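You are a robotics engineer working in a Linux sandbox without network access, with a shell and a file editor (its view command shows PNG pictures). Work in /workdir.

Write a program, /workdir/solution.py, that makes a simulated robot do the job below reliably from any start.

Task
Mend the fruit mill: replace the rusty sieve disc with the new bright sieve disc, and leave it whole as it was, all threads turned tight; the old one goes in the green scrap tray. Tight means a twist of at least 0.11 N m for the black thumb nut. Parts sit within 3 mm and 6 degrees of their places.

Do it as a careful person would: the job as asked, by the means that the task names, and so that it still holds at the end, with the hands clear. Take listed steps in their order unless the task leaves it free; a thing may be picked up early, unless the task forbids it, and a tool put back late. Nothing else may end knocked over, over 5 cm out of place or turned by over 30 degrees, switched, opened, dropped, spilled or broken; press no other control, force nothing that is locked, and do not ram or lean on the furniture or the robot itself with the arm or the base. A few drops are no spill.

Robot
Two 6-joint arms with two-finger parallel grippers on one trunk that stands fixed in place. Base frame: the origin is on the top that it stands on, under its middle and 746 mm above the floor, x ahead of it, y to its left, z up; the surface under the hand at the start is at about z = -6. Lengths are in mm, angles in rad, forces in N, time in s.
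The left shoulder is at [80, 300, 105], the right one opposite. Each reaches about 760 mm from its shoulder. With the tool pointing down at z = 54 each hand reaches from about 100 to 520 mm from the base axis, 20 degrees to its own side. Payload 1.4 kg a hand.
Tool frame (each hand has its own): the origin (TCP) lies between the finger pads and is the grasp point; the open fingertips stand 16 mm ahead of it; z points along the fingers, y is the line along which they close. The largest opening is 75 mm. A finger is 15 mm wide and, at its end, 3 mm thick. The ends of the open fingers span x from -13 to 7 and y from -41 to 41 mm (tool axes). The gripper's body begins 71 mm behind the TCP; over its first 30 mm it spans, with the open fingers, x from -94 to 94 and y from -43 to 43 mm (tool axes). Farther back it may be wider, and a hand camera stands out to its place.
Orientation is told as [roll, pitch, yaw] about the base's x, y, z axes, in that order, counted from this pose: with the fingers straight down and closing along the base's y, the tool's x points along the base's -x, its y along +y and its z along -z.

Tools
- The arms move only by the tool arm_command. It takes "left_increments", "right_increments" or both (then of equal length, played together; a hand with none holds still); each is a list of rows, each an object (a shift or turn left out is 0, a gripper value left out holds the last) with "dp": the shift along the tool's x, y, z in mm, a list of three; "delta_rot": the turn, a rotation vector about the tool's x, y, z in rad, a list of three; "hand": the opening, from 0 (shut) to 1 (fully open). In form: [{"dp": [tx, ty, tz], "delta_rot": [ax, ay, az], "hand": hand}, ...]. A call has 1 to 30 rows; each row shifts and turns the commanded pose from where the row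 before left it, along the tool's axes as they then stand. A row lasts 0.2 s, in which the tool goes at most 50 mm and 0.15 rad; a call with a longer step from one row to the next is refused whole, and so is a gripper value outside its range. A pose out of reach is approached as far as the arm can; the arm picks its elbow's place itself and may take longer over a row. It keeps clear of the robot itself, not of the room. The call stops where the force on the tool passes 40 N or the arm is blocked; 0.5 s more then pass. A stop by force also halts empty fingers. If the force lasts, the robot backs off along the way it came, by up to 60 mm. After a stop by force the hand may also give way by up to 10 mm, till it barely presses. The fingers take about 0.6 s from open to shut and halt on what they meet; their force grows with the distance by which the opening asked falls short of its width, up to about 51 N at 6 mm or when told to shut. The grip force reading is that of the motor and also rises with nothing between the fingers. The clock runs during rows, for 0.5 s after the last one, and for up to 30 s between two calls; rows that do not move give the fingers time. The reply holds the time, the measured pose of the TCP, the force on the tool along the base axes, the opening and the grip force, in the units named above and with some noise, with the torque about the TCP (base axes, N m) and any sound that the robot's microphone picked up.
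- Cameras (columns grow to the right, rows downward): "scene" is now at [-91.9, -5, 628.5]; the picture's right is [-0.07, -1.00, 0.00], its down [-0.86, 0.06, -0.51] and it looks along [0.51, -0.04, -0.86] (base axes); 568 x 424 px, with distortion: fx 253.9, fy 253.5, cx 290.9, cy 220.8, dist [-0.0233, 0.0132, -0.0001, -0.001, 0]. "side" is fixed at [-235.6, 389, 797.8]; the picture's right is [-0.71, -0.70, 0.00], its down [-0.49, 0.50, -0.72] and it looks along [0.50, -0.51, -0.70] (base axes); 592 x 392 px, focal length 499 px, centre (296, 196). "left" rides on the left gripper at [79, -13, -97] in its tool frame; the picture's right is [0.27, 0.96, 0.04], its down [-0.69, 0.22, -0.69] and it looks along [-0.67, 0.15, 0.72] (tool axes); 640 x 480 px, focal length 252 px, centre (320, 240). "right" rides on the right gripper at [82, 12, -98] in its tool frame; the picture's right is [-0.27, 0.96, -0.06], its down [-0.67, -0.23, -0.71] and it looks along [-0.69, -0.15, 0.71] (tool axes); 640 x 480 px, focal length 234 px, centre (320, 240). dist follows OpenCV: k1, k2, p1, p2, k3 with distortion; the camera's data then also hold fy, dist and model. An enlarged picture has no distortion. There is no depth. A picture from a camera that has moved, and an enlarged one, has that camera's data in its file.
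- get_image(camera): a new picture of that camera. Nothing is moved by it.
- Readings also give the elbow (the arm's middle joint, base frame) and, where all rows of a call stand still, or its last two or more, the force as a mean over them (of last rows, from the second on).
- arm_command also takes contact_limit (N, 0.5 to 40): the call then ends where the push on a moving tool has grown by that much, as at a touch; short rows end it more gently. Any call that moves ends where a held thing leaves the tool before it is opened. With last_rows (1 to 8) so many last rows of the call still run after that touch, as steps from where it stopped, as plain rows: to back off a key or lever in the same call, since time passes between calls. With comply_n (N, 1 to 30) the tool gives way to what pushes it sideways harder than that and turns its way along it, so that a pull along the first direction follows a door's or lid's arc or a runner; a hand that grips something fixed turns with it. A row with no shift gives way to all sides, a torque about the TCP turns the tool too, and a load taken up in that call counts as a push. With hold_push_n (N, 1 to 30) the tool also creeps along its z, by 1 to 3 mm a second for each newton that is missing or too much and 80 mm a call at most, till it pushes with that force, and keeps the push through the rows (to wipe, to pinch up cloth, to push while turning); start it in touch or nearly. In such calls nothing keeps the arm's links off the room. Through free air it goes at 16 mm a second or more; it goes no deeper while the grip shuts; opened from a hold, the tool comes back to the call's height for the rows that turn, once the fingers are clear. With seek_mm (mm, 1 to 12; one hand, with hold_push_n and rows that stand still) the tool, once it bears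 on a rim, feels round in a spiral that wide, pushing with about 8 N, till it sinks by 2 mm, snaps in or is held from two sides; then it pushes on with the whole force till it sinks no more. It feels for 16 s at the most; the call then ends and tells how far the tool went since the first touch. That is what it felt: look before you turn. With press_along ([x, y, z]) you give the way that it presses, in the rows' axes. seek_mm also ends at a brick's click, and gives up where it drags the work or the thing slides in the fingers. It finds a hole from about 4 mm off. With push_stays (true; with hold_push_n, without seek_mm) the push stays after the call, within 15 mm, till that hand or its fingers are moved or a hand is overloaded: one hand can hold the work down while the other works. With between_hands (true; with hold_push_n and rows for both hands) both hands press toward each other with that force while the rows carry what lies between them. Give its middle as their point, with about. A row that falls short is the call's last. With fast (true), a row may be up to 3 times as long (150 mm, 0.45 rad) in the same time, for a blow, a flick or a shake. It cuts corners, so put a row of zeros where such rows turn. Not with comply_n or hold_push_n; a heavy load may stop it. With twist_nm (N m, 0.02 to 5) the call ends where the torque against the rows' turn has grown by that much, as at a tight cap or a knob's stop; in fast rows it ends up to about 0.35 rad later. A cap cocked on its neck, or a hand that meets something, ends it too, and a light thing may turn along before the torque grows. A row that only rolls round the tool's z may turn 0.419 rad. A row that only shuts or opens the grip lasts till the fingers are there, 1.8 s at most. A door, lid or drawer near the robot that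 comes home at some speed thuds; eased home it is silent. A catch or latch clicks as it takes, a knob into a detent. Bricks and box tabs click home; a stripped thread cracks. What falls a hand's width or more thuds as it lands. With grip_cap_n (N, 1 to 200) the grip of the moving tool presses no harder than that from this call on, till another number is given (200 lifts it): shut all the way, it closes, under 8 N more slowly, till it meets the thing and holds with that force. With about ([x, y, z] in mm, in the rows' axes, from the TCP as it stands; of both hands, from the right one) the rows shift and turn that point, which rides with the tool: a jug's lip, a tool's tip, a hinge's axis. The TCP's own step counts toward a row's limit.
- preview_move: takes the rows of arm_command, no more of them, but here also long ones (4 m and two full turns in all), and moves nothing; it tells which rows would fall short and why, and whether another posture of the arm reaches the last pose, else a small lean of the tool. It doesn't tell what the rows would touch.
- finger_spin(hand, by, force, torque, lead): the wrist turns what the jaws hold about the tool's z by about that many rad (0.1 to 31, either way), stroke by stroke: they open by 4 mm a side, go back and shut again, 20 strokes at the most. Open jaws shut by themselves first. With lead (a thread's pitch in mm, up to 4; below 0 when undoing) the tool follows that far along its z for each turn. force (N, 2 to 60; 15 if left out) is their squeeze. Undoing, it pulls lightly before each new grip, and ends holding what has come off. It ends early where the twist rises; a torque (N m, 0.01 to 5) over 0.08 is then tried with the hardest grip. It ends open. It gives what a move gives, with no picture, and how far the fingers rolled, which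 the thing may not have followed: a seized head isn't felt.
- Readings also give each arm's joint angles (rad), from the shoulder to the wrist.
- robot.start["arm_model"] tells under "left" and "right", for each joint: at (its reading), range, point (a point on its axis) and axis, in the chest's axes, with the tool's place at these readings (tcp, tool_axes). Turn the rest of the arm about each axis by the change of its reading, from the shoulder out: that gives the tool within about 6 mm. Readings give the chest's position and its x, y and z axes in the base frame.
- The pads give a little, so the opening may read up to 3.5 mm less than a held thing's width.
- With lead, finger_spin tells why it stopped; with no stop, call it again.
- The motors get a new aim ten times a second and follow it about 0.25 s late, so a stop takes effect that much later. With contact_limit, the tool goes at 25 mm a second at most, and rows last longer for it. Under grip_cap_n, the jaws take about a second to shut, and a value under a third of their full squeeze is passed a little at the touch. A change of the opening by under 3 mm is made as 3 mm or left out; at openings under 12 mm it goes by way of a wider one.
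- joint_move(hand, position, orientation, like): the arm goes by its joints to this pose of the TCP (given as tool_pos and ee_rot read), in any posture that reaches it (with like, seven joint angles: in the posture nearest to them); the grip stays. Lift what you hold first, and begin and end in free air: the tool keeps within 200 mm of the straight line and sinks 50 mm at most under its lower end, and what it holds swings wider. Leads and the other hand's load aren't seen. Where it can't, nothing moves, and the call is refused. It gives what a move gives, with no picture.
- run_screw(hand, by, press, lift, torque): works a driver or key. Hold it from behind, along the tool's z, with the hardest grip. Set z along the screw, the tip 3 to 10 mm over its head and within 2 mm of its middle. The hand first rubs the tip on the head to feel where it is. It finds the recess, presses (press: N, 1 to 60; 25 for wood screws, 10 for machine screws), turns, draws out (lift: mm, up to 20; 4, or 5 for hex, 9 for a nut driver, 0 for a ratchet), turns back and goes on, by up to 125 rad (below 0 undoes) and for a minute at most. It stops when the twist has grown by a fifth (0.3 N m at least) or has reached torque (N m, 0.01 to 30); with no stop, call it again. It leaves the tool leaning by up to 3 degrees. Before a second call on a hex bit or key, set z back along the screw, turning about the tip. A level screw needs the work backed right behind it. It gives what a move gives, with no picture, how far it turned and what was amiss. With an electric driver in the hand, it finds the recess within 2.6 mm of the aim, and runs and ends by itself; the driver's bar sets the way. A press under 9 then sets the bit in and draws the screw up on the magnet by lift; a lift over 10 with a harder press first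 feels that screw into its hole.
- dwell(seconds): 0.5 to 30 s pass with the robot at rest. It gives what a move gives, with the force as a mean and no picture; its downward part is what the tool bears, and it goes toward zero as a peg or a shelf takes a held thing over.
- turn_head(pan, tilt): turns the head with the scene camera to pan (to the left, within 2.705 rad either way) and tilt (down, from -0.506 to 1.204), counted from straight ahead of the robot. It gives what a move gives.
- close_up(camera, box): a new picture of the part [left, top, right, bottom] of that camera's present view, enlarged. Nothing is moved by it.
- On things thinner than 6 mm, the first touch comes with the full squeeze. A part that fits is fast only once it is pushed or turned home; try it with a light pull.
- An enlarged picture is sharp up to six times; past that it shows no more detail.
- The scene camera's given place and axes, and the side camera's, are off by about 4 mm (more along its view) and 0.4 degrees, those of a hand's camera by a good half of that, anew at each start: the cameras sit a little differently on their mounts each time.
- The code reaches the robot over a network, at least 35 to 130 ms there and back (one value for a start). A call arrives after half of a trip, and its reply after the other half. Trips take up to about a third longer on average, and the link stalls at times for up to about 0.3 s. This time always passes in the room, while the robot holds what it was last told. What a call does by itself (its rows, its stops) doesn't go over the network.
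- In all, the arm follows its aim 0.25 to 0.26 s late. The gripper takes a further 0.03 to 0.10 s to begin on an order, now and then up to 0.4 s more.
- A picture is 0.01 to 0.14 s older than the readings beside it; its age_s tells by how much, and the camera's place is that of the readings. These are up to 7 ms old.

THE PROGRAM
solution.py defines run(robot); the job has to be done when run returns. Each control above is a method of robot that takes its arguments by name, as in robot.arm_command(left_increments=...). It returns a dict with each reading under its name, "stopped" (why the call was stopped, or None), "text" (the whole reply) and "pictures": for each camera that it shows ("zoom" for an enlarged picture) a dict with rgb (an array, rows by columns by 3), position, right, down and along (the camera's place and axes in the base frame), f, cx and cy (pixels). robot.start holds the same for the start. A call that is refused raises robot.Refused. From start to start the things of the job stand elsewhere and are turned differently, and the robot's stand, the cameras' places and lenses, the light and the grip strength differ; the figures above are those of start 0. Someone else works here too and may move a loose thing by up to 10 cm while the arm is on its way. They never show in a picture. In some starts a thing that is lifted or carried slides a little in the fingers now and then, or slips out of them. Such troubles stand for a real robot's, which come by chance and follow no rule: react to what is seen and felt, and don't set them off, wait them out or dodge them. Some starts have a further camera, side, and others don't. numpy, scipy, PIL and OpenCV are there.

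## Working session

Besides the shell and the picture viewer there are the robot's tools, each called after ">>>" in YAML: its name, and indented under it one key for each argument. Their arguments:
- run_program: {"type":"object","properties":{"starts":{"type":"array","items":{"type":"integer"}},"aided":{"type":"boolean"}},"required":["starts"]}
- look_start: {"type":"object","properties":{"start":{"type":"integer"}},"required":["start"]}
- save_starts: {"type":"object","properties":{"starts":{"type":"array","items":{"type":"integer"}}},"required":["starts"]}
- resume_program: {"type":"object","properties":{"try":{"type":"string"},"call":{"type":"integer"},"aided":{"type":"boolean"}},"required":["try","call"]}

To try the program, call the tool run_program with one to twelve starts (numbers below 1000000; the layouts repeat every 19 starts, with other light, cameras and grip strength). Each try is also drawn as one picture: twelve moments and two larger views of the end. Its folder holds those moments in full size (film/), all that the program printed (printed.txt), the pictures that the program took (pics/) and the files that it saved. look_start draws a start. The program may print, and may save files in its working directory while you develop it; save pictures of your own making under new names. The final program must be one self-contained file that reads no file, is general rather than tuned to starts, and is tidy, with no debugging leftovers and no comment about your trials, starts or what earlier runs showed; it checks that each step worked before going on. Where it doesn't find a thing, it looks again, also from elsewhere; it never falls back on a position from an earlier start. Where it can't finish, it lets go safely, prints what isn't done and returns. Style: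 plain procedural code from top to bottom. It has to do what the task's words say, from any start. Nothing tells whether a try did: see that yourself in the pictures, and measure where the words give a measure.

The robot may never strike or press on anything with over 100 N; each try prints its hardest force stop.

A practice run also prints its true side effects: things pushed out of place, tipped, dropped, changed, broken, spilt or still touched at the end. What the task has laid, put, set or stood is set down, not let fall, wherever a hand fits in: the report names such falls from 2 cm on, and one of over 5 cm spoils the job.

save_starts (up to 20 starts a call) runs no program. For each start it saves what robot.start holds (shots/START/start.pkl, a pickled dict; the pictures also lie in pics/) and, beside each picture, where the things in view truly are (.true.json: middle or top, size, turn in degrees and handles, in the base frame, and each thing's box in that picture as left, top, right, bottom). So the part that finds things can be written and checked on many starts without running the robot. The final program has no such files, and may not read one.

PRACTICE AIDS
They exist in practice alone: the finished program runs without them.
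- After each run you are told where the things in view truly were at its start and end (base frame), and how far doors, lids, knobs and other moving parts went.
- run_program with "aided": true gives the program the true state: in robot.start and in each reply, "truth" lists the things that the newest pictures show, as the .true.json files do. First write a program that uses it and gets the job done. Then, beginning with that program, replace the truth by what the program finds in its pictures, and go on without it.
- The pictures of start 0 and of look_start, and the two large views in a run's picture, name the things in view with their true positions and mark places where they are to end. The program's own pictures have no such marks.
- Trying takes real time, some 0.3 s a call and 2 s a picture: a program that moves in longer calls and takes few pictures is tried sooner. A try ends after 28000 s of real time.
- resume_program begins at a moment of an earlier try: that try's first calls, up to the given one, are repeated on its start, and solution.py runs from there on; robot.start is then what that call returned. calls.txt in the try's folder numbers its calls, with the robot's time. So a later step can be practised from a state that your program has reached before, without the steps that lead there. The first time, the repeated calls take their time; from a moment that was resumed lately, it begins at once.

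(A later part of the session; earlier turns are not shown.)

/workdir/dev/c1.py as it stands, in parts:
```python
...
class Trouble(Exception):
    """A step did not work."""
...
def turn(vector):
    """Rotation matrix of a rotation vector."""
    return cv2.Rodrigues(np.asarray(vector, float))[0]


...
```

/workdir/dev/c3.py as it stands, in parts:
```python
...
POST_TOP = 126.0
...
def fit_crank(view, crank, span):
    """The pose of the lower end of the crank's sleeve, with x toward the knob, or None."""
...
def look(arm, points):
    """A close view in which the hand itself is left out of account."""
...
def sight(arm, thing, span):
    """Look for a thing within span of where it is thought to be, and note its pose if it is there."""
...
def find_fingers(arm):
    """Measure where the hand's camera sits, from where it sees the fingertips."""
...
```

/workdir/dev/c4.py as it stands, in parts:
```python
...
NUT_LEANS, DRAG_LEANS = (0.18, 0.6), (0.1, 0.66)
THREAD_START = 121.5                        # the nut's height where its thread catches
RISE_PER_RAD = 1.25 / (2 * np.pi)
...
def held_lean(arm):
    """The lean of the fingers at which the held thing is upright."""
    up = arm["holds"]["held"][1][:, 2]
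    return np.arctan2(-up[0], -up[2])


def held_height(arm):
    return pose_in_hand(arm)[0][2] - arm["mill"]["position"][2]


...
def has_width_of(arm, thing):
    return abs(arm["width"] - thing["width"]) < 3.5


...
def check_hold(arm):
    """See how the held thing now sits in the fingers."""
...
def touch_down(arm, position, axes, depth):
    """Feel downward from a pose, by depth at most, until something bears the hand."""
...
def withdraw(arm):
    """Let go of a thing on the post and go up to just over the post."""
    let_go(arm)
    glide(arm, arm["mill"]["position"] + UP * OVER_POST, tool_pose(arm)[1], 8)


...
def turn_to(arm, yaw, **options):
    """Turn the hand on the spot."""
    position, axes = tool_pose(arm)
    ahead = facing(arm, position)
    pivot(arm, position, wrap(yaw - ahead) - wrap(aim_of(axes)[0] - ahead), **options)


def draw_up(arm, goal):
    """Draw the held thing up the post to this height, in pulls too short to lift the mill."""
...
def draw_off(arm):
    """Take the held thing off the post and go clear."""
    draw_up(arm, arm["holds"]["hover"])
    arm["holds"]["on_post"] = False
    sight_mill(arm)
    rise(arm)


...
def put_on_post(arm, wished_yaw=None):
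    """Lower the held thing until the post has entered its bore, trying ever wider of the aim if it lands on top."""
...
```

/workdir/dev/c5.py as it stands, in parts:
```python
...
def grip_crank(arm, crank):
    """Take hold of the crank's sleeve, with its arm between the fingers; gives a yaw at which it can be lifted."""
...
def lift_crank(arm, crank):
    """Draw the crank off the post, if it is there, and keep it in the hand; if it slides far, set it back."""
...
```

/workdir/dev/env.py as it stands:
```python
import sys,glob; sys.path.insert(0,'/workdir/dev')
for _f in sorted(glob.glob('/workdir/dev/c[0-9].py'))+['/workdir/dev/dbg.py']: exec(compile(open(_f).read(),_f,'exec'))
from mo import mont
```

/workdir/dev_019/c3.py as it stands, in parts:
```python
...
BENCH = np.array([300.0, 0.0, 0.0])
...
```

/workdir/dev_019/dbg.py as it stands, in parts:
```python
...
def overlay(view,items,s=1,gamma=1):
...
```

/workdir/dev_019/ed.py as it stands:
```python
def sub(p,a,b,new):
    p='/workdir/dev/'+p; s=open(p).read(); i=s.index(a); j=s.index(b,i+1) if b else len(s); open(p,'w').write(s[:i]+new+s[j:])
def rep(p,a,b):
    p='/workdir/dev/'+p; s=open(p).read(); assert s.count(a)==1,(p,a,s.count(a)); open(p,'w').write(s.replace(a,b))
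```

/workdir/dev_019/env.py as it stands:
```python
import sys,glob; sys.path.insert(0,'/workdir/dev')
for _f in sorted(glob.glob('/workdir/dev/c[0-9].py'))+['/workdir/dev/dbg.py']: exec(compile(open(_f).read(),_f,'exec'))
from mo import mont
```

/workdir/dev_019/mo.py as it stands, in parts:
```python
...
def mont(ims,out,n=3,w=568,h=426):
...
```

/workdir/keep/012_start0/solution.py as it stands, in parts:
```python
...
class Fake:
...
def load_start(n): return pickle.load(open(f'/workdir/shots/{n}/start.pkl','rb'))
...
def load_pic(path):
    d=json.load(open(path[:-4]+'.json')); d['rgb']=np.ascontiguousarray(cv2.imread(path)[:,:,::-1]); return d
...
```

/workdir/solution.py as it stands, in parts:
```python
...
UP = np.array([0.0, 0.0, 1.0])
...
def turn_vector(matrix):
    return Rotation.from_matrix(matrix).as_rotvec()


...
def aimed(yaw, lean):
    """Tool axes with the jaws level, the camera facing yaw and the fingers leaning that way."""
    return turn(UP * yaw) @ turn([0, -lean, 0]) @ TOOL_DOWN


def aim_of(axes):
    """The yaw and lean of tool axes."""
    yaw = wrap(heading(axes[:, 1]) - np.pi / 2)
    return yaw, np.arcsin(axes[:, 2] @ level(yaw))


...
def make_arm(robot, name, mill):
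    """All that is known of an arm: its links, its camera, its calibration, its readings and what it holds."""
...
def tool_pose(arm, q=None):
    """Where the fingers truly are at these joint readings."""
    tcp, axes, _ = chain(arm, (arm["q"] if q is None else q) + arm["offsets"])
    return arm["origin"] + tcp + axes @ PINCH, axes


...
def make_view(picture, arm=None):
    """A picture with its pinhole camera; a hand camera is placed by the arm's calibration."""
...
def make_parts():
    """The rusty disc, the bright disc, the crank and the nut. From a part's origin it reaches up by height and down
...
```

>>> run_program:
  starts: [3001,3002,3003,3004,3005,3006,3007,3008,3009,3010]
  aided: false

```text
start 3001: the program ran to its end; ended at 1145 s after 537 calls; force stops 0; side effects: none; picture: runs/049_start3001/film.png
truly, at the start (base frame, mm): steel fruit mill middle [331.0, 10.0, 59.0], turned -113.0 degrees; bright sieve disc middle [303.0, 320.0, 14.0], turned 0.0 degrees; paddle crank middle [310.0, -41.0, 85.0], turned -113.0 degrees; black thumb nut middle [315.0, -29.0, 117.0], turned -113.0 degrees; rusty sieve disc middle [315.0, -29.0, 39.0], turned -113.0 degrees; scrap top [372.0, -292.0, 0.0], turned -122.0 degrees; green scrap tray middle [372.0, -292.0, 7.0], turned -122.0 degrees; sieve board middle [280.0, 320.0, 1.0], turned -49.0 degrees; fruit mill leaflet middle [639.0, -212.0, 129.0], turned -81.0 degrees
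truly, at the end (base frame, mm): steel fruit mill middle [330.0, 8.0, 59.0], turned -113.0 degrees; bright sieve disc middle [314.0, -30.0, 39.0], turned -91.0 degrees; paddle crank middle [309.0, -42.0, 85.0], turned -112.0 degrees; black thumb nut middle [314.0, -31.0, 117.0], turned -48.0 degrees; rusty sieve disc middle [373.0, -293.0, 9.0], turned -157.0 degrees; scrap top [372.0, -292.0, 0.0], turned -122.0 degrees; sieve board middle [280.0, 320.0, 1.0], turned -49.0 degrees; green scrap tray middle [372.0, -292.0, 7.0], turned -122.0 degrees
The mill is mended; its nut was turned tight with about 0.29 N m.

start 3002: the program ran to its end; ended at 1049 s after 497 calls; force stops 0; side effects: none; picture: runs/049_start3002/film.png
truly, at the start (base frame, mm): steel fruit mill middle [329.0, -112.0, 57.0], turned -51.0 degrees; bright sieve disc middle [217.0, 179.0, 12.0], turned 43.0 degrees; paddle crank middle [364.0, -154.0, 83.0], turned -51.0 degrees; black thumb nut middle [355.0, -144.0, 115.0], turned -51.0 degrees; rusty sieve disc middle [355.0, -144.0, 37.0], turned -51.0 degrees; scrap top [436.0, -374.0, -2.0], turned -74.0 degrees; green scrap tray middle [436.0, -374.0, 5.0], turned -74.0 degrees; sieve board middle [242.0, 166.0, -1.0], turned -60.0 degrees; fruit mill leaflet middle [667.0, -389.0, 127.0], turned -73.0 degrees
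truly, at the end (base frame, mm): steel fruit mill middle [329.0, -112.0, 57.0], turned -50.0 degrees; bright sieve disc middle [356.0, -144.0, 37.0], turned -85.0 degrees; paddle crank middle [364.0, -154.0, 83.0], turned -50.0 degrees; black thumb nut middle [356.0, -145.0, 115.0], turned 10.0 degrees; rusty sieve disc middle [442.0, -375.0, 7.0], turned -86.0 degrees; scrap top [436.0, -374.0, -2.0], turned -74.0 degrees; green scrap tray middle [436.0, -374.0, 5.0], turned -74.0 degrees; sieve board middle [242.0, 166.0, -1.0], turned -60.0 degrees
The mill is mended; its nut was turned tight with about 0.31 N m.

start 3003: the program ran to its end; ended at 1125 s after 543 calls; force stops 0; side effects: none; picture: runs/049_start3003/film.png
truly, at the start (base frame, mm): steel fruit mill middle [261.0, 45.0, 59.0], turned -116.0 degrees; bright sieve disc middle [304.0, 334.0, 14.0], turned 88.0 degrees; paddle crank middle [237.0, -5.0, 84.0], turned -116.0 degrees; black thumb nut middle [243.0, 7.0, 117.0], turned -116.0 degrees; rusty sieve disc middle [243.0, 7.0, 39.0], turned -116.0 degrees; scrap top [419.0, -267.0, 0.0], turned -73.0 degrees; green scrap tray middle [419.0, -267.0, 7.0], turned -73.0 degrees; sieve board middle [325.0, 330.0, 0.0], turned -102.0 degrees; fruit mill leaflet middle [636.0, -262.0, 128.0], turned -82.0 degrees
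truly, at the end (base frame, mm): steel fruit mill middle [260.0, 43.0, 59.0], turned -114.0 degrees; bright sieve disc middle [243.0, 5.0, 39.0], turned 35.0 degrees; paddle crank middle [238.0, -7.0, 84.0], turned -115.0 degrees; black thumb nut middle [243.0, 4.0, 117.0], turned -57.0 degrees; rusty sieve disc middle [423.0, -267.0, 9.0], turned -166.0 degrees; scrap top [419.0, -267.0, 0.0], turned -73.0 degrees; sieve board middle [325.0, 330.0, 0.0], turned -102.0 degrees; green scrap tray middle [419.0, -267.0, 7.0], turned -73.0 degrees
Trouble: the crank has slid in the fingers.
The mill is mended; its nut was turned tight with about 0.23 N m.

start 3004: the program ran to its end; ended at 983 s after 479 calls; force stops 0; side effects: none; picture: runs/049_start3004/film.png
truly, at the start (base frame, mm): steel fruit mill middle [263.0, -8.0, 55.0], turned -74.0 degrees; bright sieve disc middle [302.0, 263.0, 10.0], turned 55.0 degrees; paddle crank middle [278.0, -61.0, 80.0], turned -74.0 degrees; black thumb nut middle [275.0, -49.0, 115.0], turned -93.0 degrees; rusty sieve disc middle [275.0, -49.0, 35.0], turned -74.0 degrees; scrap top [268.0, -355.0, -4.0], turned -65.0 degrees; fruit mill leaflet middle [538.0, -318.0, 124.0], turned -94.0 degrees; sieve board middle [300.0, 254.0, -4.0], turned -93.0 degrees; green scrap tray middle [268.0, -355.0, 3.0], turned -65.0 degrees
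truly, at the end (base frame, mm): steel fruit mill middle [263.0, -9.0, 55.0], turned -73.0 degrees; bright sieve disc middle [276.0, -49.0, 35.0], turned -80.0 degrees; paddle crank middle [279.0, -61.0, 80.0], turned -73.0 degrees; black thumb nut middle [275.0, -49.0, 113.0], turned 6.0 degrees; rusty sieve disc middle [266.0, -359.0, 5.0], turned -171.0 degrees; scrap top [268.0, -355.0, -4.0], turned -65.0 degrees; green scrap tray middle [268.0, -355.0, 3.0], turned -65.0 degrees; sieve board middle [300.0, 254.0, -4.0], turned -93.0 degrees; fruit mill leaflet middle [538.0, -318.0, 124.0], turned -94.0 degrees
The mill is mended; its nut was turned tight with about 0.28 N m.

start 3005: the program ran to its end; ended at 1130 s after 541 calls; force stops 0; side effects: none; picture: runs/049_start3005/film.png
truly, at the start (base frame, mm): steel fruit mill middle [299.0, 53.0, 60.0], turned -158.0 degrees; bright sieve disc middle [367.0, 302.0, 15.0], turned -173.0 degrees; paddle crank middle [248.0, 33.0, 86.0], turned -158.0 degrees; black thumb nut middle [260.0, 38.0, 118.0], turned -158.0 degrees; rusty sieve disc middle [260.0, 38.0, 40.0], turned -158.0 degrees; scrap top [271.0, -271.0, 1.0], turned -81.0 degrees; sieve board middle [355.0, 304.0, 2.0], turned -106.0 degrees; fruit mill leaflet middle [574.0, -294.0, 130.0], turned -93.0 degrees; green scrap tray middle [271.0, -271.0, 8.0], turned -81.0 degrees
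truly, at the end (base frame, mm): steel fruit mill middle [299.0, 53.0, 60.0], turned -158.0 degrees; bright sieve disc middle [261.0, 38.0, 40.0], turned 36.0 degrees; paddle crank middle [248.0, 32.0, 86.0], turned -158.0 degrees; black thumb nut middle [260.0, 37.0, 118.0], turned -96.0 degrees; rusty sieve disc middle [271.0, -278.0, 10.0], turned 117.0 degrees; scrap top [271.0, -271.0, 1.0], turned -81.0 degrees; green scrap tray middle [271.0, -271.0, 8.0], turned -81.0 degrees; sieve board middle [355.0, 304.0, 2.0], turned -106.0 degrees; fruit mill leaflet middle [574.0, -294.0, 130.0], turned -93.0 degrees
Trouble: the bright disc is not where it was.
The mill is mended; its nut was turned tight with about 0.23 N m.

start 3006: the program ran to its end; ended at 1154 s after 532 calls; force stops 0; side effects: none; picture: runs/049_start3006/film.png
truly, at the start (base frame, mm): steel fruit mill middle [325.0, 57.0, 57.0], turned -117.0 degrees; bright sieve disc middle [357.0, 316.0, 12.0], turned 75.0 degrees; paddle crank middle [300.0, 8.0, 82.0], turned -117.0 degrees; black thumb nut middle [306.0, 19.0, 115.0], turned -117.0 degrees; rusty sieve disc middle [306.0, 19.0, 37.0], turned -117.0 degrees; scrap top [290.0, -263.0, -2.0], turned -119.0 degrees; sieve board middle [376.0, 320.0, -2.0], turned -127.0 degrees; fruit mill leaflet middle [535.0, -294.0, 127.0], turned -106.0 degrees; green scrap tray middle [290.0, -263.0, 5.0], turned -119.0 degrees
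truly, at the end (base frame, mm): steel fruit mill middle [324.0, 56.0, 57.0], turned -117.0 degrees; bright sieve disc middle [306.0, 19.0, 37.0], turned -61.0 degrees; paddle crank middle [299.0, 7.0, 82.0], turned -117.0 degrees; black thumb nut middle [305.0, 19.0, 115.0], turned -62.0 degrees; rusty sieve disc middle [287.0, -270.0, 7.0], turned 176.0 degrees; scrap top [290.0, -263.0, -2.0], turned -119.0 degrees; green scrap tray middle [290.0, -263.0, 5.0], turned -119.0 degrees; sieve board middle [376.0, 320.0, -2.0], turned -127.0 degrees; fruit mill leaflet middle [535.0, -294.0, 127.0], turned -106.0 degrees
Trouble: the right arm was stopped: stopped in row 6 (right hand): the held thing left the tool; the commanded pose is now the measured one.
The mill is mended; its nut was turned tight with about 0.26 N m.

start 3007: the program ran to its end; ended at 944 s after 514 calls; force stops 0; side effects: none; picture: runs/049_start3007/film.png
truly, at the start (base frame, mm): steel fruit mill middle [310.0, 12.0, 62.0], turned -95.0 degrees; bright sieve disc middle [323.0, 295.0, 17.0], turned 77.0 degrees; paddle crank middle [305.0, -43.0, 88.0], turned -95.0 degrees; black thumb nut middle [307.0, -30.0, 121.0], turned -178.0 degrees; rusty sieve disc middle [307.0, -30.0, 42.0], turned -95.0 degrees; scrap top [380.0, -329.0, 3.0], turned -91.0 degrees; green scrap tray middle [380.0, -329.0, 10.0], turned -91.0 degrees; sieve board middle [306.0, 309.0, 4.0], turned -88.0 degrees; fruit mill leaflet middle [641.0, -283.0, 132.0], turned -87.0 degrees
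truly, at the end (base frame, mm): steel fruit mill middle [311.0, 11.0, 62.0], turned -94.0 degrees; bright sieve disc middle [309.0, -31.0, 42.0], turned -4.0 degrees; paddle crank middle [559.0, 260.0, 15.0], turned 157.0 degrees; black thumb nut middle [133.0, -30.0, 6.0], turned 7.0 degrees; rusty sieve disc middle [382.0, -334.0, 12.0], turned -148.0 degrees; scrap top [380.0, -329.0, 3.0], turned -91.0 degrees; sieve board middle [306.0, 309.0, 4.0], turned -88.0 degrees; green scrap tray middle [380.0, -329.0, 10.0], turned -91.0 degrees
The crank is not to be seen in the hand; going by how it was gripped.
The crank is not to be seen in the hand; going by how it was gripped.
The crank is not to be seen in the hand; going by how it was gripped.
The crank is not to be seen in the hand; going by how it was gripped.
The crank is not to be seen in the hand; going by how it was gripped.
The crank is not to be seen in the hand; going by how it was gripped.
The crank is not to be seen in the hand; going by how it was gripped.
Trouble: the crank sticks on its way down.
The crank is not to be seen in the hand; going by how it was gripped.
The crank is not to be seen in the hand; going by how it was gripped.
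The crank is not to be seen in the hand; going by how it was gripped.
Trouble: the crank sticks on its way down.
The crank is not to be seen in the hand; going by how it was gripped.
The crank is not to be seen in the hand; going by how it was gripped.
The crank is not to be seen in the hand; going by how it was gripped.
Trouble: the crank sticks on its way down.
The crank is not to be seen in the hand; going by how it was gripped.
The crank is not to be seen in the hand; going by how it was gripped.
The crank is not to be seen in the hand; going by how it was gripped.
Trouble: the crank sticks on its way down.
The crank is not to be seen in the hand; going by how it was gripped.
The crank is not to be seen in the hand; going by how it was gripped.
The crank is not to be seen in the hand; going by how it was gripped.
Trouble: the crank sticks on its way down.
The crank is not to be seen in the hand; going by how it was gripped.
The crank is not to be seen in the hand; going by how it was gripped.
The crank is not to be seen in the hand; going by how it was gripped.
Trouble: the crank sticks on its way down.
Giving up: six tries have failed. Not done: crank back on, nut back on and tight.
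The crank is not to be seen in the hand; going by how it was gripped.
Trouble: the left arm was stopped: stopped in row 15 (left hand): the held thing left the tool; the commanded pose is now the measured one.

start 3008: the program ran to its end; ended at 1124 s after 520 calls; force stops 0; side effects: none; picture: runs/049_start3008/film.png
truly, at the start (base frame, mm): steel fruit mill middle [289.0, 66.0, 57.0], turned -34.0 degrees; bright sieve disc middle [239.0, 374.0, 12.0], turned -165.0 degrees; paddle crank middle [335.0, 35.0, 82.0], turned -34.0 degrees; black thumb nut middle [324.0, 42.0, 115.0], turned 127.0 degrees; rusty sieve disc middle [324.0, 42.0, 37.0], turned -34.0 degrees; scrap top [327.0, -235.0, -2.0], turned -76.0 degrees; green scrap tray middle [327.0, -235.0, 5.0], turned -76.0 degrees; sieve board middle [235.0, 365.0, -2.0], turned -120.0 degrees; fruit mill leaflet middle [608.0, -147.0, 126.0], turned -84.0 degrees
truly, at the end (base frame, mm): steel fruit mill middle [290.0, 66.0, 57.0], turned -34.0 degrees; bright sieve disc middle [325.0, 43.0, 37.0], turned 28.0 degrees; paddle crank middle [335.0, 35.0, 82.0], turned -35.0 degrees; black thumb nut middle [325.0, 42.0, 115.0], turned 22.0 degrees; rusty sieve disc middle [325.0, -240.0, 7.0], turned -73.0 degrees; scrap top [327.0, -235.0, -2.0], turned -76.0 degrees; sieve board middle [235.0, 365.0, -2.0], turned -120.0 degrees; green scrap tray middle [327.0, -235.0, 5.0], turned -76.0 degrees
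The mill is mended; its nut was turned tight with about 0.22 N m.

start 3009: the program ran to its end; ended at 1043 s after 500 calls; force stops 0; side effects: none; picture: runs/049_start3009/film.png
truly, at the start (base frame, mm): steel fruit mill middle [230.0, -7.0, 57.0], turned -48.0 degrees; bright sieve disc middle [239.0, 298.0, 12.0], turned 42.0 degrees; paddle crank middle [267.0, -48.0, 83.0], turned -48.0 degrees; black thumb nut middle [258.0, -38.0, 115.0], turned -48.0 degrees; rusty sieve disc middle [258.0, -38.0, 37.0], turned -48.0 degrees; scrap top [339.0, -247.0, -2.0], turned -78.0 degrees; green scrap tray middle [339.0, -247.0, 5.0], turned -78.0 degrees; sieve board middle [237.0, 317.0, -1.0], turned -97.0 degrees; fruit mill leaflet middle [602.0, -243.0, 127.0], turned -89.0 degrees
truly, at the end (base frame, mm): steel fruit mill middle [230.0, -7.0, 57.0], turned -48.0 degrees; bright sieve disc middle [259.0, -39.0, 37.0], turned -57.0 degrees; paddle crank middle [267.0, -48.0, 83.0], turned -47.0 degrees; black thumb nut middle [258.0, -38.0, 115.0], turned 19.0 degrees; rusty sieve disc middle [344.0, -250.0, 7.0], turned -98.0 degrees; scrap top [339.0, -247.0, -2.0], turned -78.0 degrees; sieve board middle [237.0, 317.0, -1.0], turned -97.0 degrees; green scrap tray middle [339.0, -247.0, 5.0], turned -78.0 degrees
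The mill is mended; its nut was turned tight with about 0.25 N m.

start 3010: the program ran to its end; ended at 975 s after 475 calls; force stops 0; side effects: none; picture: runs/049_start3010/film.png
truly, at the start (base frame, mm): steel fruit mill middle [300.0, -32.0, 54.0], turned -59.0 degrees; bright sieve disc middle [287.0, 275.0, 9.0], turned -115.0 degrees; paddle crank middle [328.0, -79.0, 79.0], turned -59.0 degrees; black thumb nut middle [322.0, -68.0, 113.0], turned 65.0 degrees; rusty sieve disc middle [322.0, -68.0, 34.0], turned -59.0 degrees; scrap top [403.0, -275.0, -5.0], turned -89.0 degrees; green scrap tray middle [403.0, -275.0, 2.0], turned -89.0 degrees; sieve board middle [296.0, 274.0, -5.0], turned -32.0 degrees; fruit mill leaflet middle [649.0, -274.0, 123.0], turned -70.0 degrees
truly, at the end (base frame, mm): steel fruit mill middle [301.0, -33.0, 54.0], turned -59.0 degrees; bright sieve disc middle [324.0, -69.0, 34.0], turned 111.0 degrees; paddle crank middle [330.0, -80.0, 79.0], turned -60.0 degrees; black thumb nut middle [323.0, -69.0, 112.0], turned -27.0 degrees; rusty sieve disc middle [408.0, -275.0, 4.0], turned -97.0 degrees; scrap top [403.0, -275.0, -5.0], turned -89.0 degrees; sieve board middle [296.0, 274.0, -5.0], turned -32.0 degrees; green scrap tray middle [403.0, -275.0, 2.0], turned -89.0 degrees
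The mill is mended; its nut was turned tight with about 0.22 N m.
```

```bash
cd /workdir && cat dev/mo.py; ls runs/049_start3007/pics | grep png | awk '{printf "%s ", $0}' | fold -w 220 | tail -12; grep -n "" runs/049_start3007/calls.txt | sed -n '150,160p'
```

```text
import cv2,sys,numpy as np
def mont(ims,out,n=3,w=568,h=426):
    L=[]
    for im in ims:
        if isinstance(im,str):
            nm=im.split('/')[-1]; im=cv2.imread(im)
        else: nm=''
        s=min(w/im.shape[1],h/im.shape[0]); im=cv2.resize(im,None,fx=s,fy=s,interpolation=cv2.INTER_AREA if s<1 else cv2.INTER_CUBIC)
        c=np.zeros((h,w,3),np.uint8); c[:im.shape[0],:im.shape[1]]=im[:h,:w]
        cv2.putText(c,nm,(4,14),0,0.45,(0,0,255),1); L.append(c)
    while len(L)%n: L.append(np.zeros_like(L[0]))
    cv2.imwrite(out,np.vstack([np.hstack(L[i:i+n]) for i in range(0,len(L),n)]))
if __name__=='__main__':
    n=int(sys.argv[1]); w=int(sys.argv[2]); mont(sys.argv[3:],'/workdir/dev/z.png',n,w,w*3//4)
000_left.png 000_right.png 000_scene.png 000_side.png 003_scene.png 004_zoom.png 007_zoom.png 009_zoom.png 011_zoom.png 014_zoom.png 016_zoom.png 018_zoom.png 021_zoom.png 025_zoom.png 028_zoom.png 030_zoom.png 032_zoom.
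png 035_zoom.png 037_zoom.png 039_zoom.png 042_zoom.png 046_scene.png 049_zoom.png 053_zoom.png 057_zoom.png 063_zoom.png 067_zoom.png 074_zoom.png 088_zoom.png 092_scene.png 095_zoom.png 099_zoom.png 100_zoom.png 113_zo
om.png 122_zoom.png 132_zoom.png 143_zoom.png 153_zoom.png 162_zoom.png 172_zoom.png 182_zoom.png 192_zoom.png 202_zoom.png 212_zoom.png 219_zoom.png 220_zoom.png 224_zoom.png 236_zoom.png 242_zoom.png 245_zoom.png 246_z
oom.png 256_zoom.png 257_zoom.png 258_zoom.png 260_zoom.png 261_zoom.png 262_zoom.png 263_zoom.png 268_zoom.png 271_zoom.png 275_zoom.png 276_zoom.png 288_zoom.png 289_zoom.png 293_zoom.png 302_zoom.png 307_zoom.png 312_
zoom.png 316_zoom.png 319_zoom.png 323_zoom.png 329_zoom.png 330_zoom.png 333_zoom.png 334_zoom.png 348_zoom.png 349_zoom.png 354_zoom.png 355_zoom.png 356_zoom.png 357_zoom.png 363_zoom.png 364_zoom.png 365_zoom.png 366
_zoom.png 375_zoom.png 376_zoom.png 377_zoom.png 378_zoom.png 386_zoom.png 387_zoom.png 388_zoom.png 389_zoom.png 398_zoom.png 399_zoom.png 400_zoom.png 401_zoom.png 412_zoom.png 413_zoom.png 414_zoom.png 415_zoom.png 41
9_zoom.png 420_zoom.png 421_zoom.png 422_zoom.png 427_zoom.png 428_zoom.png 429_zoom.png 430_zoom.png 440_zoom.png 441_zoom.png 442_zoom.png 443_zoom.png 447_zoom.png 448_zoom.png 449_zoom.png 450_zoom.png 454_zoom.png 4
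55_zoom.png 456_zoom.png 457_zoom.png 465_zoom.png 466_zoom.png 467_zoom.png 468_zoom.png 472_zoom.png 473_zoom.png 474_zoom.png 475_zoom.png 481_zoom.png 482_zoom.png 483_zoom.png 484_zoom.png 493_zoom.png 494_zoom.png 
495_zoom.png 496_zoom.png 500_zoom.png 501_zoom.png 502_zoom.png 503_zoom.png 509_zoom.png 510_zoom.png 511_zoom.png 512_zoom.png 521_zoom.png 522_zoom.png 523_zoom.png 524_zoom.png 528_zoom.png 529_zoom.png 530_zoom.png
 531_zoom.png 536_zoom.png 537_zoom.png 538_zoom.png 539_zoom.png 549_zoom.png 550_zoom.png 551_zoom.png 552_zoom.png 150:150 302.2 s close_up
151:151 305.5 s arm_command
152:152 307.4 s arm_command
153:153 314.6 s arm_command
154:154 316.7 s arm_command
155:155 317.5 s arm_command
156:156 318.4 s arm_command
157:157 324.2 s arm_command
158:158 324.9 s joint_move
159:159 325.0 s close_up
160:160 328.2 s arm_command
```

View /workdir/runs/049_start3007/film.png

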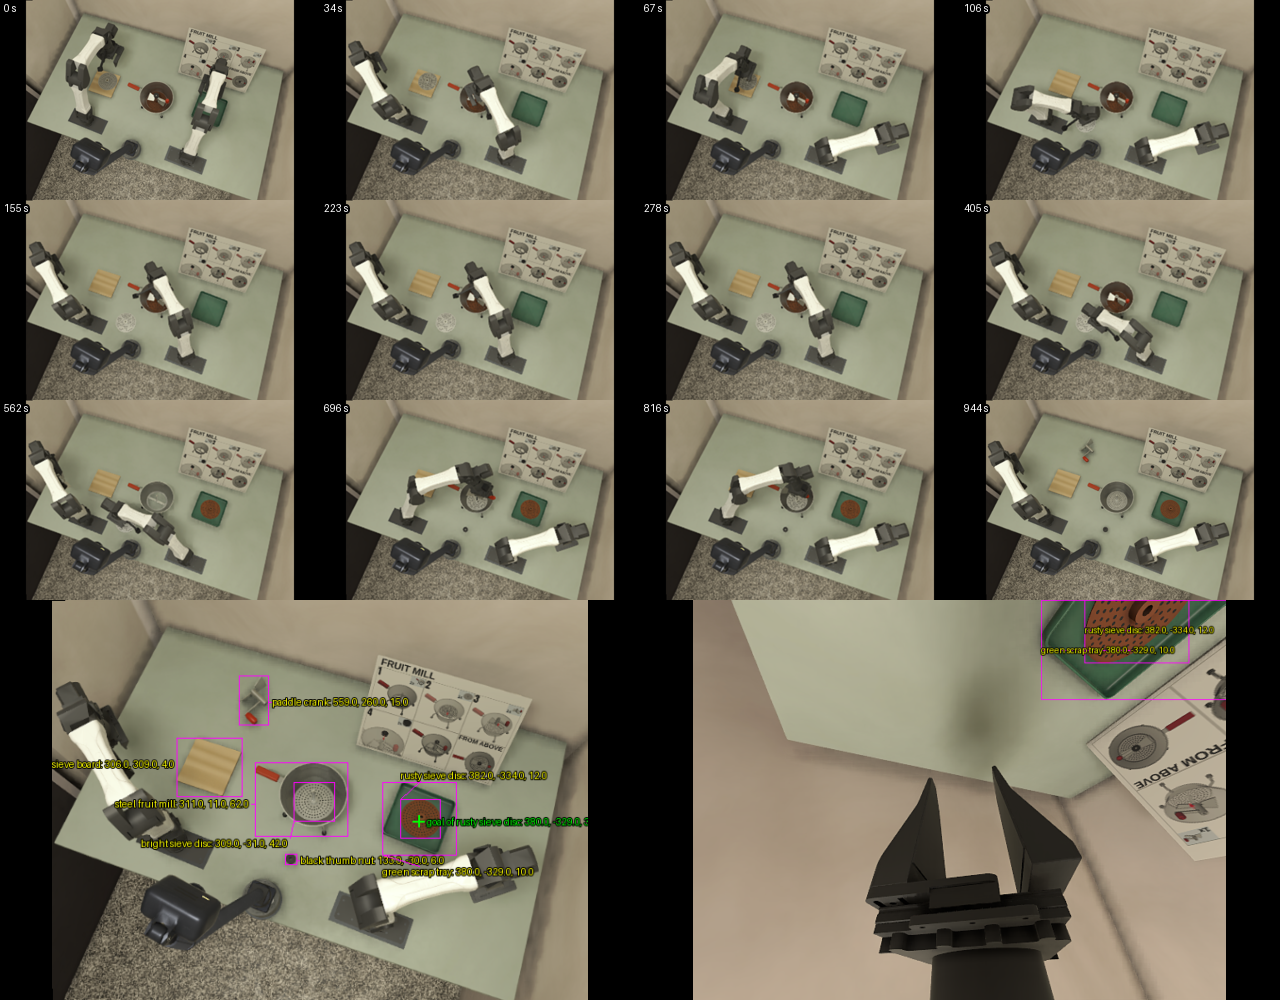

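```bash
cd /workdir/runs/049_start3007/pics && python3 /workdir/dev/mo.py 4 440 246_zoom.png 256_zoom.png 258_zoom.png 260_zoom.png 354_zoom.png 363_zoom.png 412_zoom.png 536_zoom.png
```

```text
(no output)
```

View /workdir/dev/z.png

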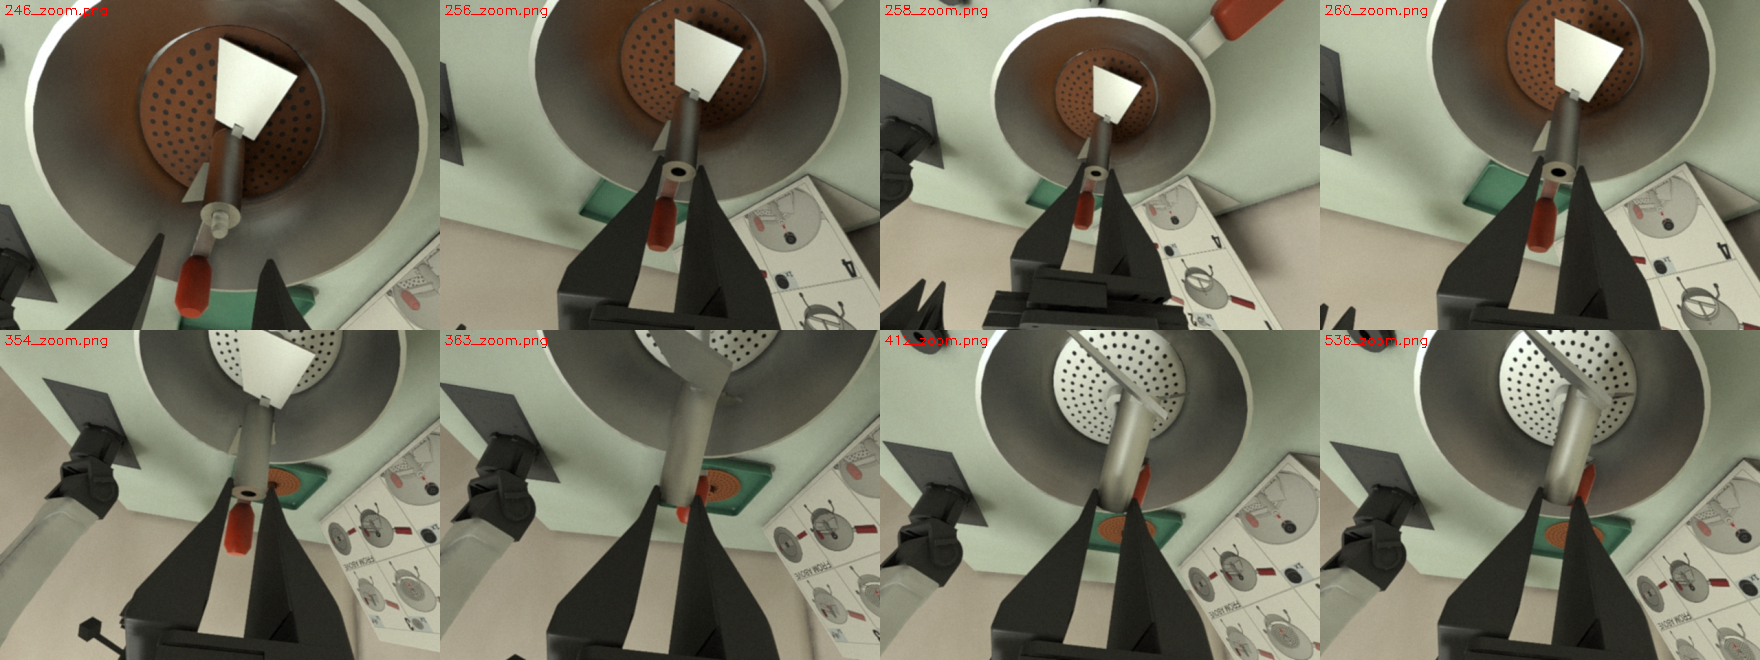

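```bash
cd /workdir && grep -c "not to be seen in the hand" runs/0[2-4]*/printed.txt | grep -v ":0"; grep -h "not to be seen in the hand" runs/0[2-4]*/printed.txt | sort | uniq -c; grep -l "has slid" runs/*/printed.txt; ls runs/*/s*_crank.pkl | wc -l; cat runs/049_start3007/pics/256_zoom.json; echo; cat dev/t33.py | head -50
```

```text
runs/028_start1024/printed.txt:1
runs/040_start7/printed.txt:67
runs/049_start3007/printed.txt:23
     91 The crank is not to be seen in the hand; going by how it was gripped.
runs/041_start10/printed.txt
runs/041_start12/printed.txt
runs/041_start3/printed.txt
runs/041_start7/printed.txt
runs/042_start2001/printed.txt
runs/043_start2001/printed.txt
runs/044_start0/printed.txt
runs/044_start2001/printed.txt
runs/044_start2010/printed.txt
runs/044_start3/printed.txt
runs/046_start2026/printed.txt
runs/049_start3003/printed.txt
666
{"position": [263.2, 78.6, 223.4], "right": [0.8114, 0.5791, -0.0801], "down": [0.445, -0.5228, 0.727], "along": [0.3792, -0.6255, -0.6819], "f": 348.0, "cx": 362.4, "cy": 237.8, "age_s": 0.042}
exec(open('/workdir/dev/env.py').read())
for f in sorted(glob.glob('runs/039_start10/s0*_bright.pkl'))[-8:]:
    v,thing,span,seen,(p,A),w,mill=load_sight(f)
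    print(f[-16:],p,np.round(aim_of(A),2),'eye',v['position'],v['q'],mill['position'])
```

>>> save_starts:
  starts: [3007,3003,2026]

```text
shots/3007: start.pkl, pics/000_scene.true.json, pics/000_right.true.json, pics/000_left.true.json, pics/000_side.true.json
shots/3003: start.pkl, pics/000_scene.true.json, pics/000_right.true.json, pics/000_left.true.json, pics/000_side.true.json
shots/2026: start.pkl, pics/000_scene.true.json, pics/000_right.true.json, pics/000_left.true.json, pics/000_side.true.json
```

```bash
cd /workdir && md5sum solution.py && cat > dev/t36.py <<'EOF'
exec(open('/workdir/dev/env.py').read())
say=lambda *a:None
def pic(d,k):
    p=load_pic(f'{d}/pics/{k:03d}_zoom.png')
    for key in('position','right','down','along'): p[key]=np.array(p[key])
    return p
def setup(d,n,ks,first):
    """views in the tool frame of the left hand"""
    global close_view
    s=load_start(n); mill=dict(position=BENCH,handle=0.)
    arm=make_arm(Fake(s),'left',mill)
    cur=[4]
    def close_view(arm,points):
        v=make_view(pic(d,cur[0]),arm); arm['q']=v['q']; return v
    close_view(arm,None); find_fingers(arm)
    out=[]
    for k in ks:
        cur[0]=k; arm['width']=20.8; close_view(arm,None)
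        v=look(arm,None); out.append((k,v,tool_pose(arm,v['q'])))
    return out
if __name__=='__main__':
    V=setup('runs/049_start3007',3007,[256,257,258,260,262,354,356,363,365,414],246)
    crank=make_parts()[2]
    lean=0.2
    ims=[]
    for k,v,(p,A) in V:
        H=aimed(0,lean); off=(-UP*26)@H; T=H.T
        res=[]
        for span in (30,40):
            crank['position'],crank['axes']=p+A@off,A@T
            r=fit_crank(v,crank,span)
            res.append(None if r is None else (((r[0]-crank['position'])@crank['axes']).round(1),np.degrees(turn_vector(crank['axes'].T@r[1])).round()))
        print(k,np.round(aim_of(A),2),p.round(),res)
EOF
python3 dev/t36.py; grep -n "def fit_best" -A14 dev/c3.py
```

```text
18b9becab218d1471be97abc986cada7  solution.py
256 [-1.24  0.2 ] [312. -16. 139.] [None, (array([ -3.1,   1.3, -39.7]), array([1., 4., 4.]))]
257 [-1.24  0.2 ] [312. -16. 139.] [None, (array([ -1.1,   1.6, -40.7]), array([1., 3., 4.]))]
258 [-1.24  0.2 ] [312. -16. 139.] [None, (array([ -3.4,   0.7, -38.4]), array([0., 3., 3.]))]
260 [-1.24  0.21] [313. -15. 161.] [None, (array([ -3.7,   0.8, -39.1]), array([0., 4., 3.]))]
262 [-1.24  0.21] [313. -15. 161.] [None, (array([ -2.4,   0.5, -38.9]), array([-0.,  2.,  2.]))]
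354 [-1.61  0.41] [312.  -8. 192.] [None, None]
356 [-1.61  0.41] [312.  -8. 192.] [None, None]
363 [-1.64  0.38] [311. -39. 182.] [None, None]
365 [-1.65  0.38] [311. -39. 182.] [None, None]
414 [-1.62  0.25] [315.  -4. 165.] [None, None]
150:def fit_best(view, outline, starts, slack, share):
151-    """The best fit of an outline from several starting poses, if this share of it is matched."""
152-    pixel = np.linalg.norm(starts[0][0] - view["position"]) / view["f"]
153-    reaches = [max(2, round(size / pixel)) for size in (3.0, 2.0, 1.2, 0.6)]
154-    fits = [fit_outline(view, outline, *start, reaches, slack) for start in starts]
155-    position, axes, count = max(fits, key=lambda fit: fit[2])
156-    visible = in_picture(view, drawn(view, outline, position, axes)[0]).sum()
157-    view['n'] = count, visible, len(outline); view['fit'] = outline, position, axes
158-    return (position, axes) if count >= share * max(visible, 0.4 * len(outline)) else None
159-
160-
161-def dark_blobs(view, position, span):
162-    """The three likeliest places within span of a position at which something dark of the nut's size lies."""
163-    points, colours, visible = flattened(view, position + UP * NUT_HEIGHT / 2, LEVEL, span + 30, 1.5)
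164-    radius = radii(30, 1.5)
```

```bash
cd /workdir && cat dev/ed.py; grep -n "def fit_crank" -A14 dev/c3.py; grep -n "def check_hold" -A10 dev/c4.py; grep -n "def draw_up" -A28 dev/c4.py; grep -n "def has_slid" -A24 dev/c5.py; echo; cat dev/e23.py
```

```text
def sub(p,a,b,new):
    p='/workdir/dev/'+p; s=open(p).read(); i=s.index(a); j=s.index(b,i+1) if b else len(s); open(p,'w').write(s[:i]+new+s[j:])
def rep(p,a,b):
    p='/workdir/dev/'+p; s=open(p).read(); assert s.count(a)==1,(p,a,s.count(a)); open(p,'w').write(s.replace(a,b))
190:def fit_crank(view, crank, span):
191-    """The pose of the lower end of the crank's sleeve, with x toward the knob, or None."""
192-    position, axes = crank["position"], crank["axes"]
193-    eye = (view["position"] - position) @ axes
194-    outline = np.vstack([polyline(PADDLE), polyline(PADDLE * [-1, -1, 1], spacing=4),
195-                         polyline([[20, 6, 46], [55, 6, 46]], spacing=3),
196-                         polyline([[20, -6, 46], [55, -6, 46]], spacing=3),
197-                         flanks(eye, 10.8, 58, 76, x=KNOB[0]), flanks(eye, 10, 12, 40),
198-                         ring(10, 62.5, 0, 30), ring(4.5, 62.5, 1, 14)])
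199-    starts = [(position + axes[:, 2] * higher, axes @ turn(UP * yaw))
200-              for higher in np.arange(3, -span - 1, -3) for yaw in (0, -0.12, 0.12, -0.24, 0.24)]
201-    return fit_best(view, outline, starts, [3, 3, 3, 0.05, 0.05, 0.1], 0.45)
202-
203-
204-def table_colour(view):
70:def check_hold(arm):
71-    """See how the held thing now sits in the fingers."""
72-    thing = arm["holds"]
73-    if not has_width_of(arm, thing):
74-        raise Trouble(f"the {thing['name']} has slipped out")
75-    if not any(sight(arm, thing, span) for span in (10, 20, 30)):
76-        print(f"The {thing['name']} is not to be seen in the hand; going by how it was gripped.")
77-    say('   held', thing['held'][0], round(held_lean(arm), 3), thing['held'][1][1, 2].round(3))
78-
79-
80-def grip_stance(arm, thing, later):
231:def draw_up(arm, goal):
232-    """Draw the held thing up the post to this height, in pulls too short to lift the mill."""
233-    thing = arm["holds"]
234-    position, axes = tool_pose(arm)
235-    for _ in range(24):
236-        if held_height(arm) > goal or not has_width_of(arm, thing):
237-            check_hold(arm)
238-        way = goal - held_height(arm)
239-        if way < 0:
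240-            return
241-        height = tool_pose(arm)[0][2]
242-        position[2] = min(max(height + way + 6, position[2] + 3), height + 22)
243-        glide(arm, position, axes, 4, shake=1.0)
244-        say('   up', round(position[2]), tool_pose(arm)[0] - position)
245-    raise Trouble(f"the {thing['name']} sticks on the post")
246-
247-
248-def draw_off(arm):
249-    """Take the held thing off the post and go clear."""
250-    draw_up(arm, arm["holds"]["hover"])
251-    arm["holds"]["on_post"] = False
252-    sight_mill(arm)
253-    rise(arm)
254-
255-
256-def aim_at_post(arm, yaw, aside, tolerance):
257-    """Look at the held thing and the mill, and bring the thing to rest just over the post; gives the hand's pose."""
258-    check_hold(arm)
259-    sight_mill(arm)
179:def has_slid(crank):
180-    return np.linalg.norm(crank["held"][0]) > crank["grip"] + 8
181-
182-
183-def lift_crank(arm, crank):
184-    """Draw the crank off the post, if it is there, and keep it in the hand; if it slides far, set it back."""
185-    if crank["on_post"]:
186-        yaw = grip_crank(arm, crank)
187-        turn_to(arm, yaw, climb=3)
188-        draw_up(arm, POST_TOP - 20)
189-        if not has_slid(crank):
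190-            draw_off(arm)
191-        if has_slid(crank):
192-            if not crank["on_post"]:
193-                put_on_post(arm, yaw)
194-            slide_down(arm, yaw)
195-            raise Trouble("the crank has slid in the fingers")
196-    if arm["holds"] is not crank:
197-        raise Trouble("the crank has fallen and cannot be stood up again")
198-
199-
200-def take_disc_out(arm, disc):
201-    """Draw a disc off the post, if it is there."""
202-    yaw, lean = stance(arm, post_places(arm["mill"], disc), (BOWL_LEAN - 0.04, BOWL_LEAN))
203-    hover_over_post(arm, yaw, lean)

_run=run; _glide=glide; DONE=set()
import inspect
def glide(arm,*a,**k):
    _glide(arm,*a,**k)
    t=arm['holds']
    if inspect.stack()[1].function=='draw_up' and t['name']=='crank' and 'a' not in DONE and held_height(arm)>t['seat']+14:
        DONE.add('a'); say('INJECT slip',t['name'],held_height(arm)-t['seat'])
        grip(arm,34); grip(arm,t['width']-7); say(state(arm))
_has=has_slid
def has_slid(crank):
    if not crank['on_post'] and 'b' not in DONE:
        DONE.add('b'); say('INJECT late slide'); return True
    return _has(crank)
def run(robot):
    robot=Counted(robot)
    mill = dict(name="mill", position=BENCH, handle=0.0, lost=False)
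    arms = [make_arm(robot, name, mill) for name in ("left", "right")]
    rusty, bright, crank, nut = make_parts()
    get_bearings(arms, mill, crank); holder=arms[0]; turner = nearest_first(arms, mill)[0]
    attempt(take_nut_off, turner, nut, find_spot([turner], nut))
    for k in range(2):
        attempt(lift_crank,holder,crank)
        attempt(put_crank_back,holder,crank)
```

```bash
cd /workdir && cp -r dev/c3.py dev/c4.py dev/c5.py dev/old/ && python3 - <<'EOF'
exec(open('/workdir/dev/ed.py').read())
rep('c3.py','''    """The pose of the lower end of the crank's sleeve, with x toward the knob, or None."""
''','''    """The pose of the lower end of the crank's sleeve, with x toward the knob, or None.
    A crank that has slid far in the fingers may have tipped between them too."""
''')
rep('c3.py','''    starts = [(position + axes[:, 2] * higher, axes @ turn(UP * yaw))
              for higher in np.arange(3, -span - 1, -3) for yaw in (0, -0.12, 0.12, -0.24, 0.24)]
''','''    angles = (0, -0.12, 0.12, -0.24, 0.24)
    pinch = position + axes[:, 2] * crank["grip"]
    turns = [axes @ turn([0, tip, 0]) @ turn(UP * yaw) for tip in (angles if span > 30 else [0]) for yaw in angles]
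    starts = [(pinch + turned[:, 2] * (higher - crank["grip"]), turned)
              for higher in np.arange(3, -span - 1, -3) for turned in turns]
''')
sub('c4.py','def check_hold','def grip_stance','''def check_hold(arm):
    """See how the held thing now sits in the fingers; gives how far it may have slid."""
    thing = arm["holds"]
    if not has_width_of(arm, thing):
        raise Trouble(f"the {thing['name']} has slipped out")
    if not any(sight(arm, thing, span) for span in (10, 20, 30, 45)):
        print(f"The {thing['name']} is not to be seen in the hand.")
        return np.inf
    say('   held', thing['held'][0], round(held_lean(arm), 3), thing['held'][1][1, 2].round(3))
    return np.linalg.norm(thing["held"][0]) - thing["grip"]


''')
rep('c4.py','''def draw_up(arm, goal):
    """Draw the held thing up the post to this height, in pulls too short to lift the mill."""
''','''def draw_up(arm, goal, most_slide=np.inf):
    """Draw the held thing up the post to this height, in pulls too short to lift the mill.
    Tells whether it got there without sliding farther than this in the fingers."""
''')
rep('c4.py','''        if held_height(arm) > goal or not has_width_of(arm, thing):
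            check_hold(arm)
        way = goal - held_height(arm)
        if way < 0:
            return
''','''        if (held_height(arm) > goal or not has_width_of(arm, thing)) and check_hold(arm) > most_slide:
            return False
        way = goal - held_height(arm)
        if way < 0:
            return True
''')
sub('c5.py','def has_slid','def take_disc_out','''def lift_crank(arm, crank):
    """Draw the crank off the post, if it is there, and keep it in the hand; if it slides far, set it back."""
    if crank["on_post"]:
        yaw = grip_crank(arm, crank)
        turn_to(arm, yaw, climb=3)
        if draw_up(arm, POST_TOP - 20, CRANK_SLIDE):
            draw_off(arm)
            if check_hold(arm) <= CRANK_SLIDE:
                return
            put_on_post(arm, yaw)
        set_back(arm)
        raise Trouble("the crank has slid in the fingers")
    if arm["holds"] is not crank:
        raise Trouble("the crank has fallen and cannot be stood up again")


''')
rep('c4.py','''def aim_at_post(''','''def set_back(arm):
    """Feel down the post with the held thing, however it sits in the fingers, and leave it there."""
    touch_down(arm, *tool_pose(arm), held_height(arm) - arm["holds"]["seat"] + 10)
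    withdraw(arm)


def aim_at_post(''')
rep('c4.py','''THREAD_START = 121.5 ''','''CRANK_SLIDE = 8.0                           # how far the crank may have slid in the fingers and still be carried
THREAD_START = 121.5 ''')
EOF
cat > dev/t37.py <<'EOF'
__name__='x'
exec(open('/workdir/dev/t36.py').read())
import time,random
V=setup('runs/049_start3007',3007,[256,258,260,354,356,363,365,414],246)
crank=make_parts()[2]; ims=[]
for k,v,(p,A) in V:
    H=aimed(0,0.2); off=(-UP*26)@H; T=H.T
    crank['position'],crank['axes']=p+A@off,A@T
    t0=time.time(); r=fit_crank(v,crank,45)
    print(k,v['n'],round(time.time()-t0,1),None if r is None else (((r[0]-crank['position'])@crank['axes']).round(1),np.degrees(turn_vector(crank['axes'].T@r[1])).round()))
    ims.append(overlay(v,[v['fit']]))
mont(ims,'dev/z.png',4,440,330)
EOF
python3 dev/t37.py
```

```text
256 (127, 194, 221) 2.9 (array([ -5.9,   0.8, -38.2]), array([1., 5., 3.]))
258 (119, 188, 221) 2.7 (array([ -6. ,   0.7, -38. ]), array([1., 5., 3.]))
260 (146, 194, 221) 2.9 (array([ -5.8,   0.8, -38.3]), array([1., 5., 3.]))
354 (119, 185, 221) 3.0 (array([-18.8,  -1.8, -36.1]), array([-0., 17.,  7.]))
356 (129, 197, 221) 2.8 (array([-18.8,  -1.8, -36. ]), array([-0., 18.,  7.]))
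363 (57, 191, 221) 2.9 None
365 (62, 193, 221) 2.7 None
414 (75, 188, 221) 2.7 None
```

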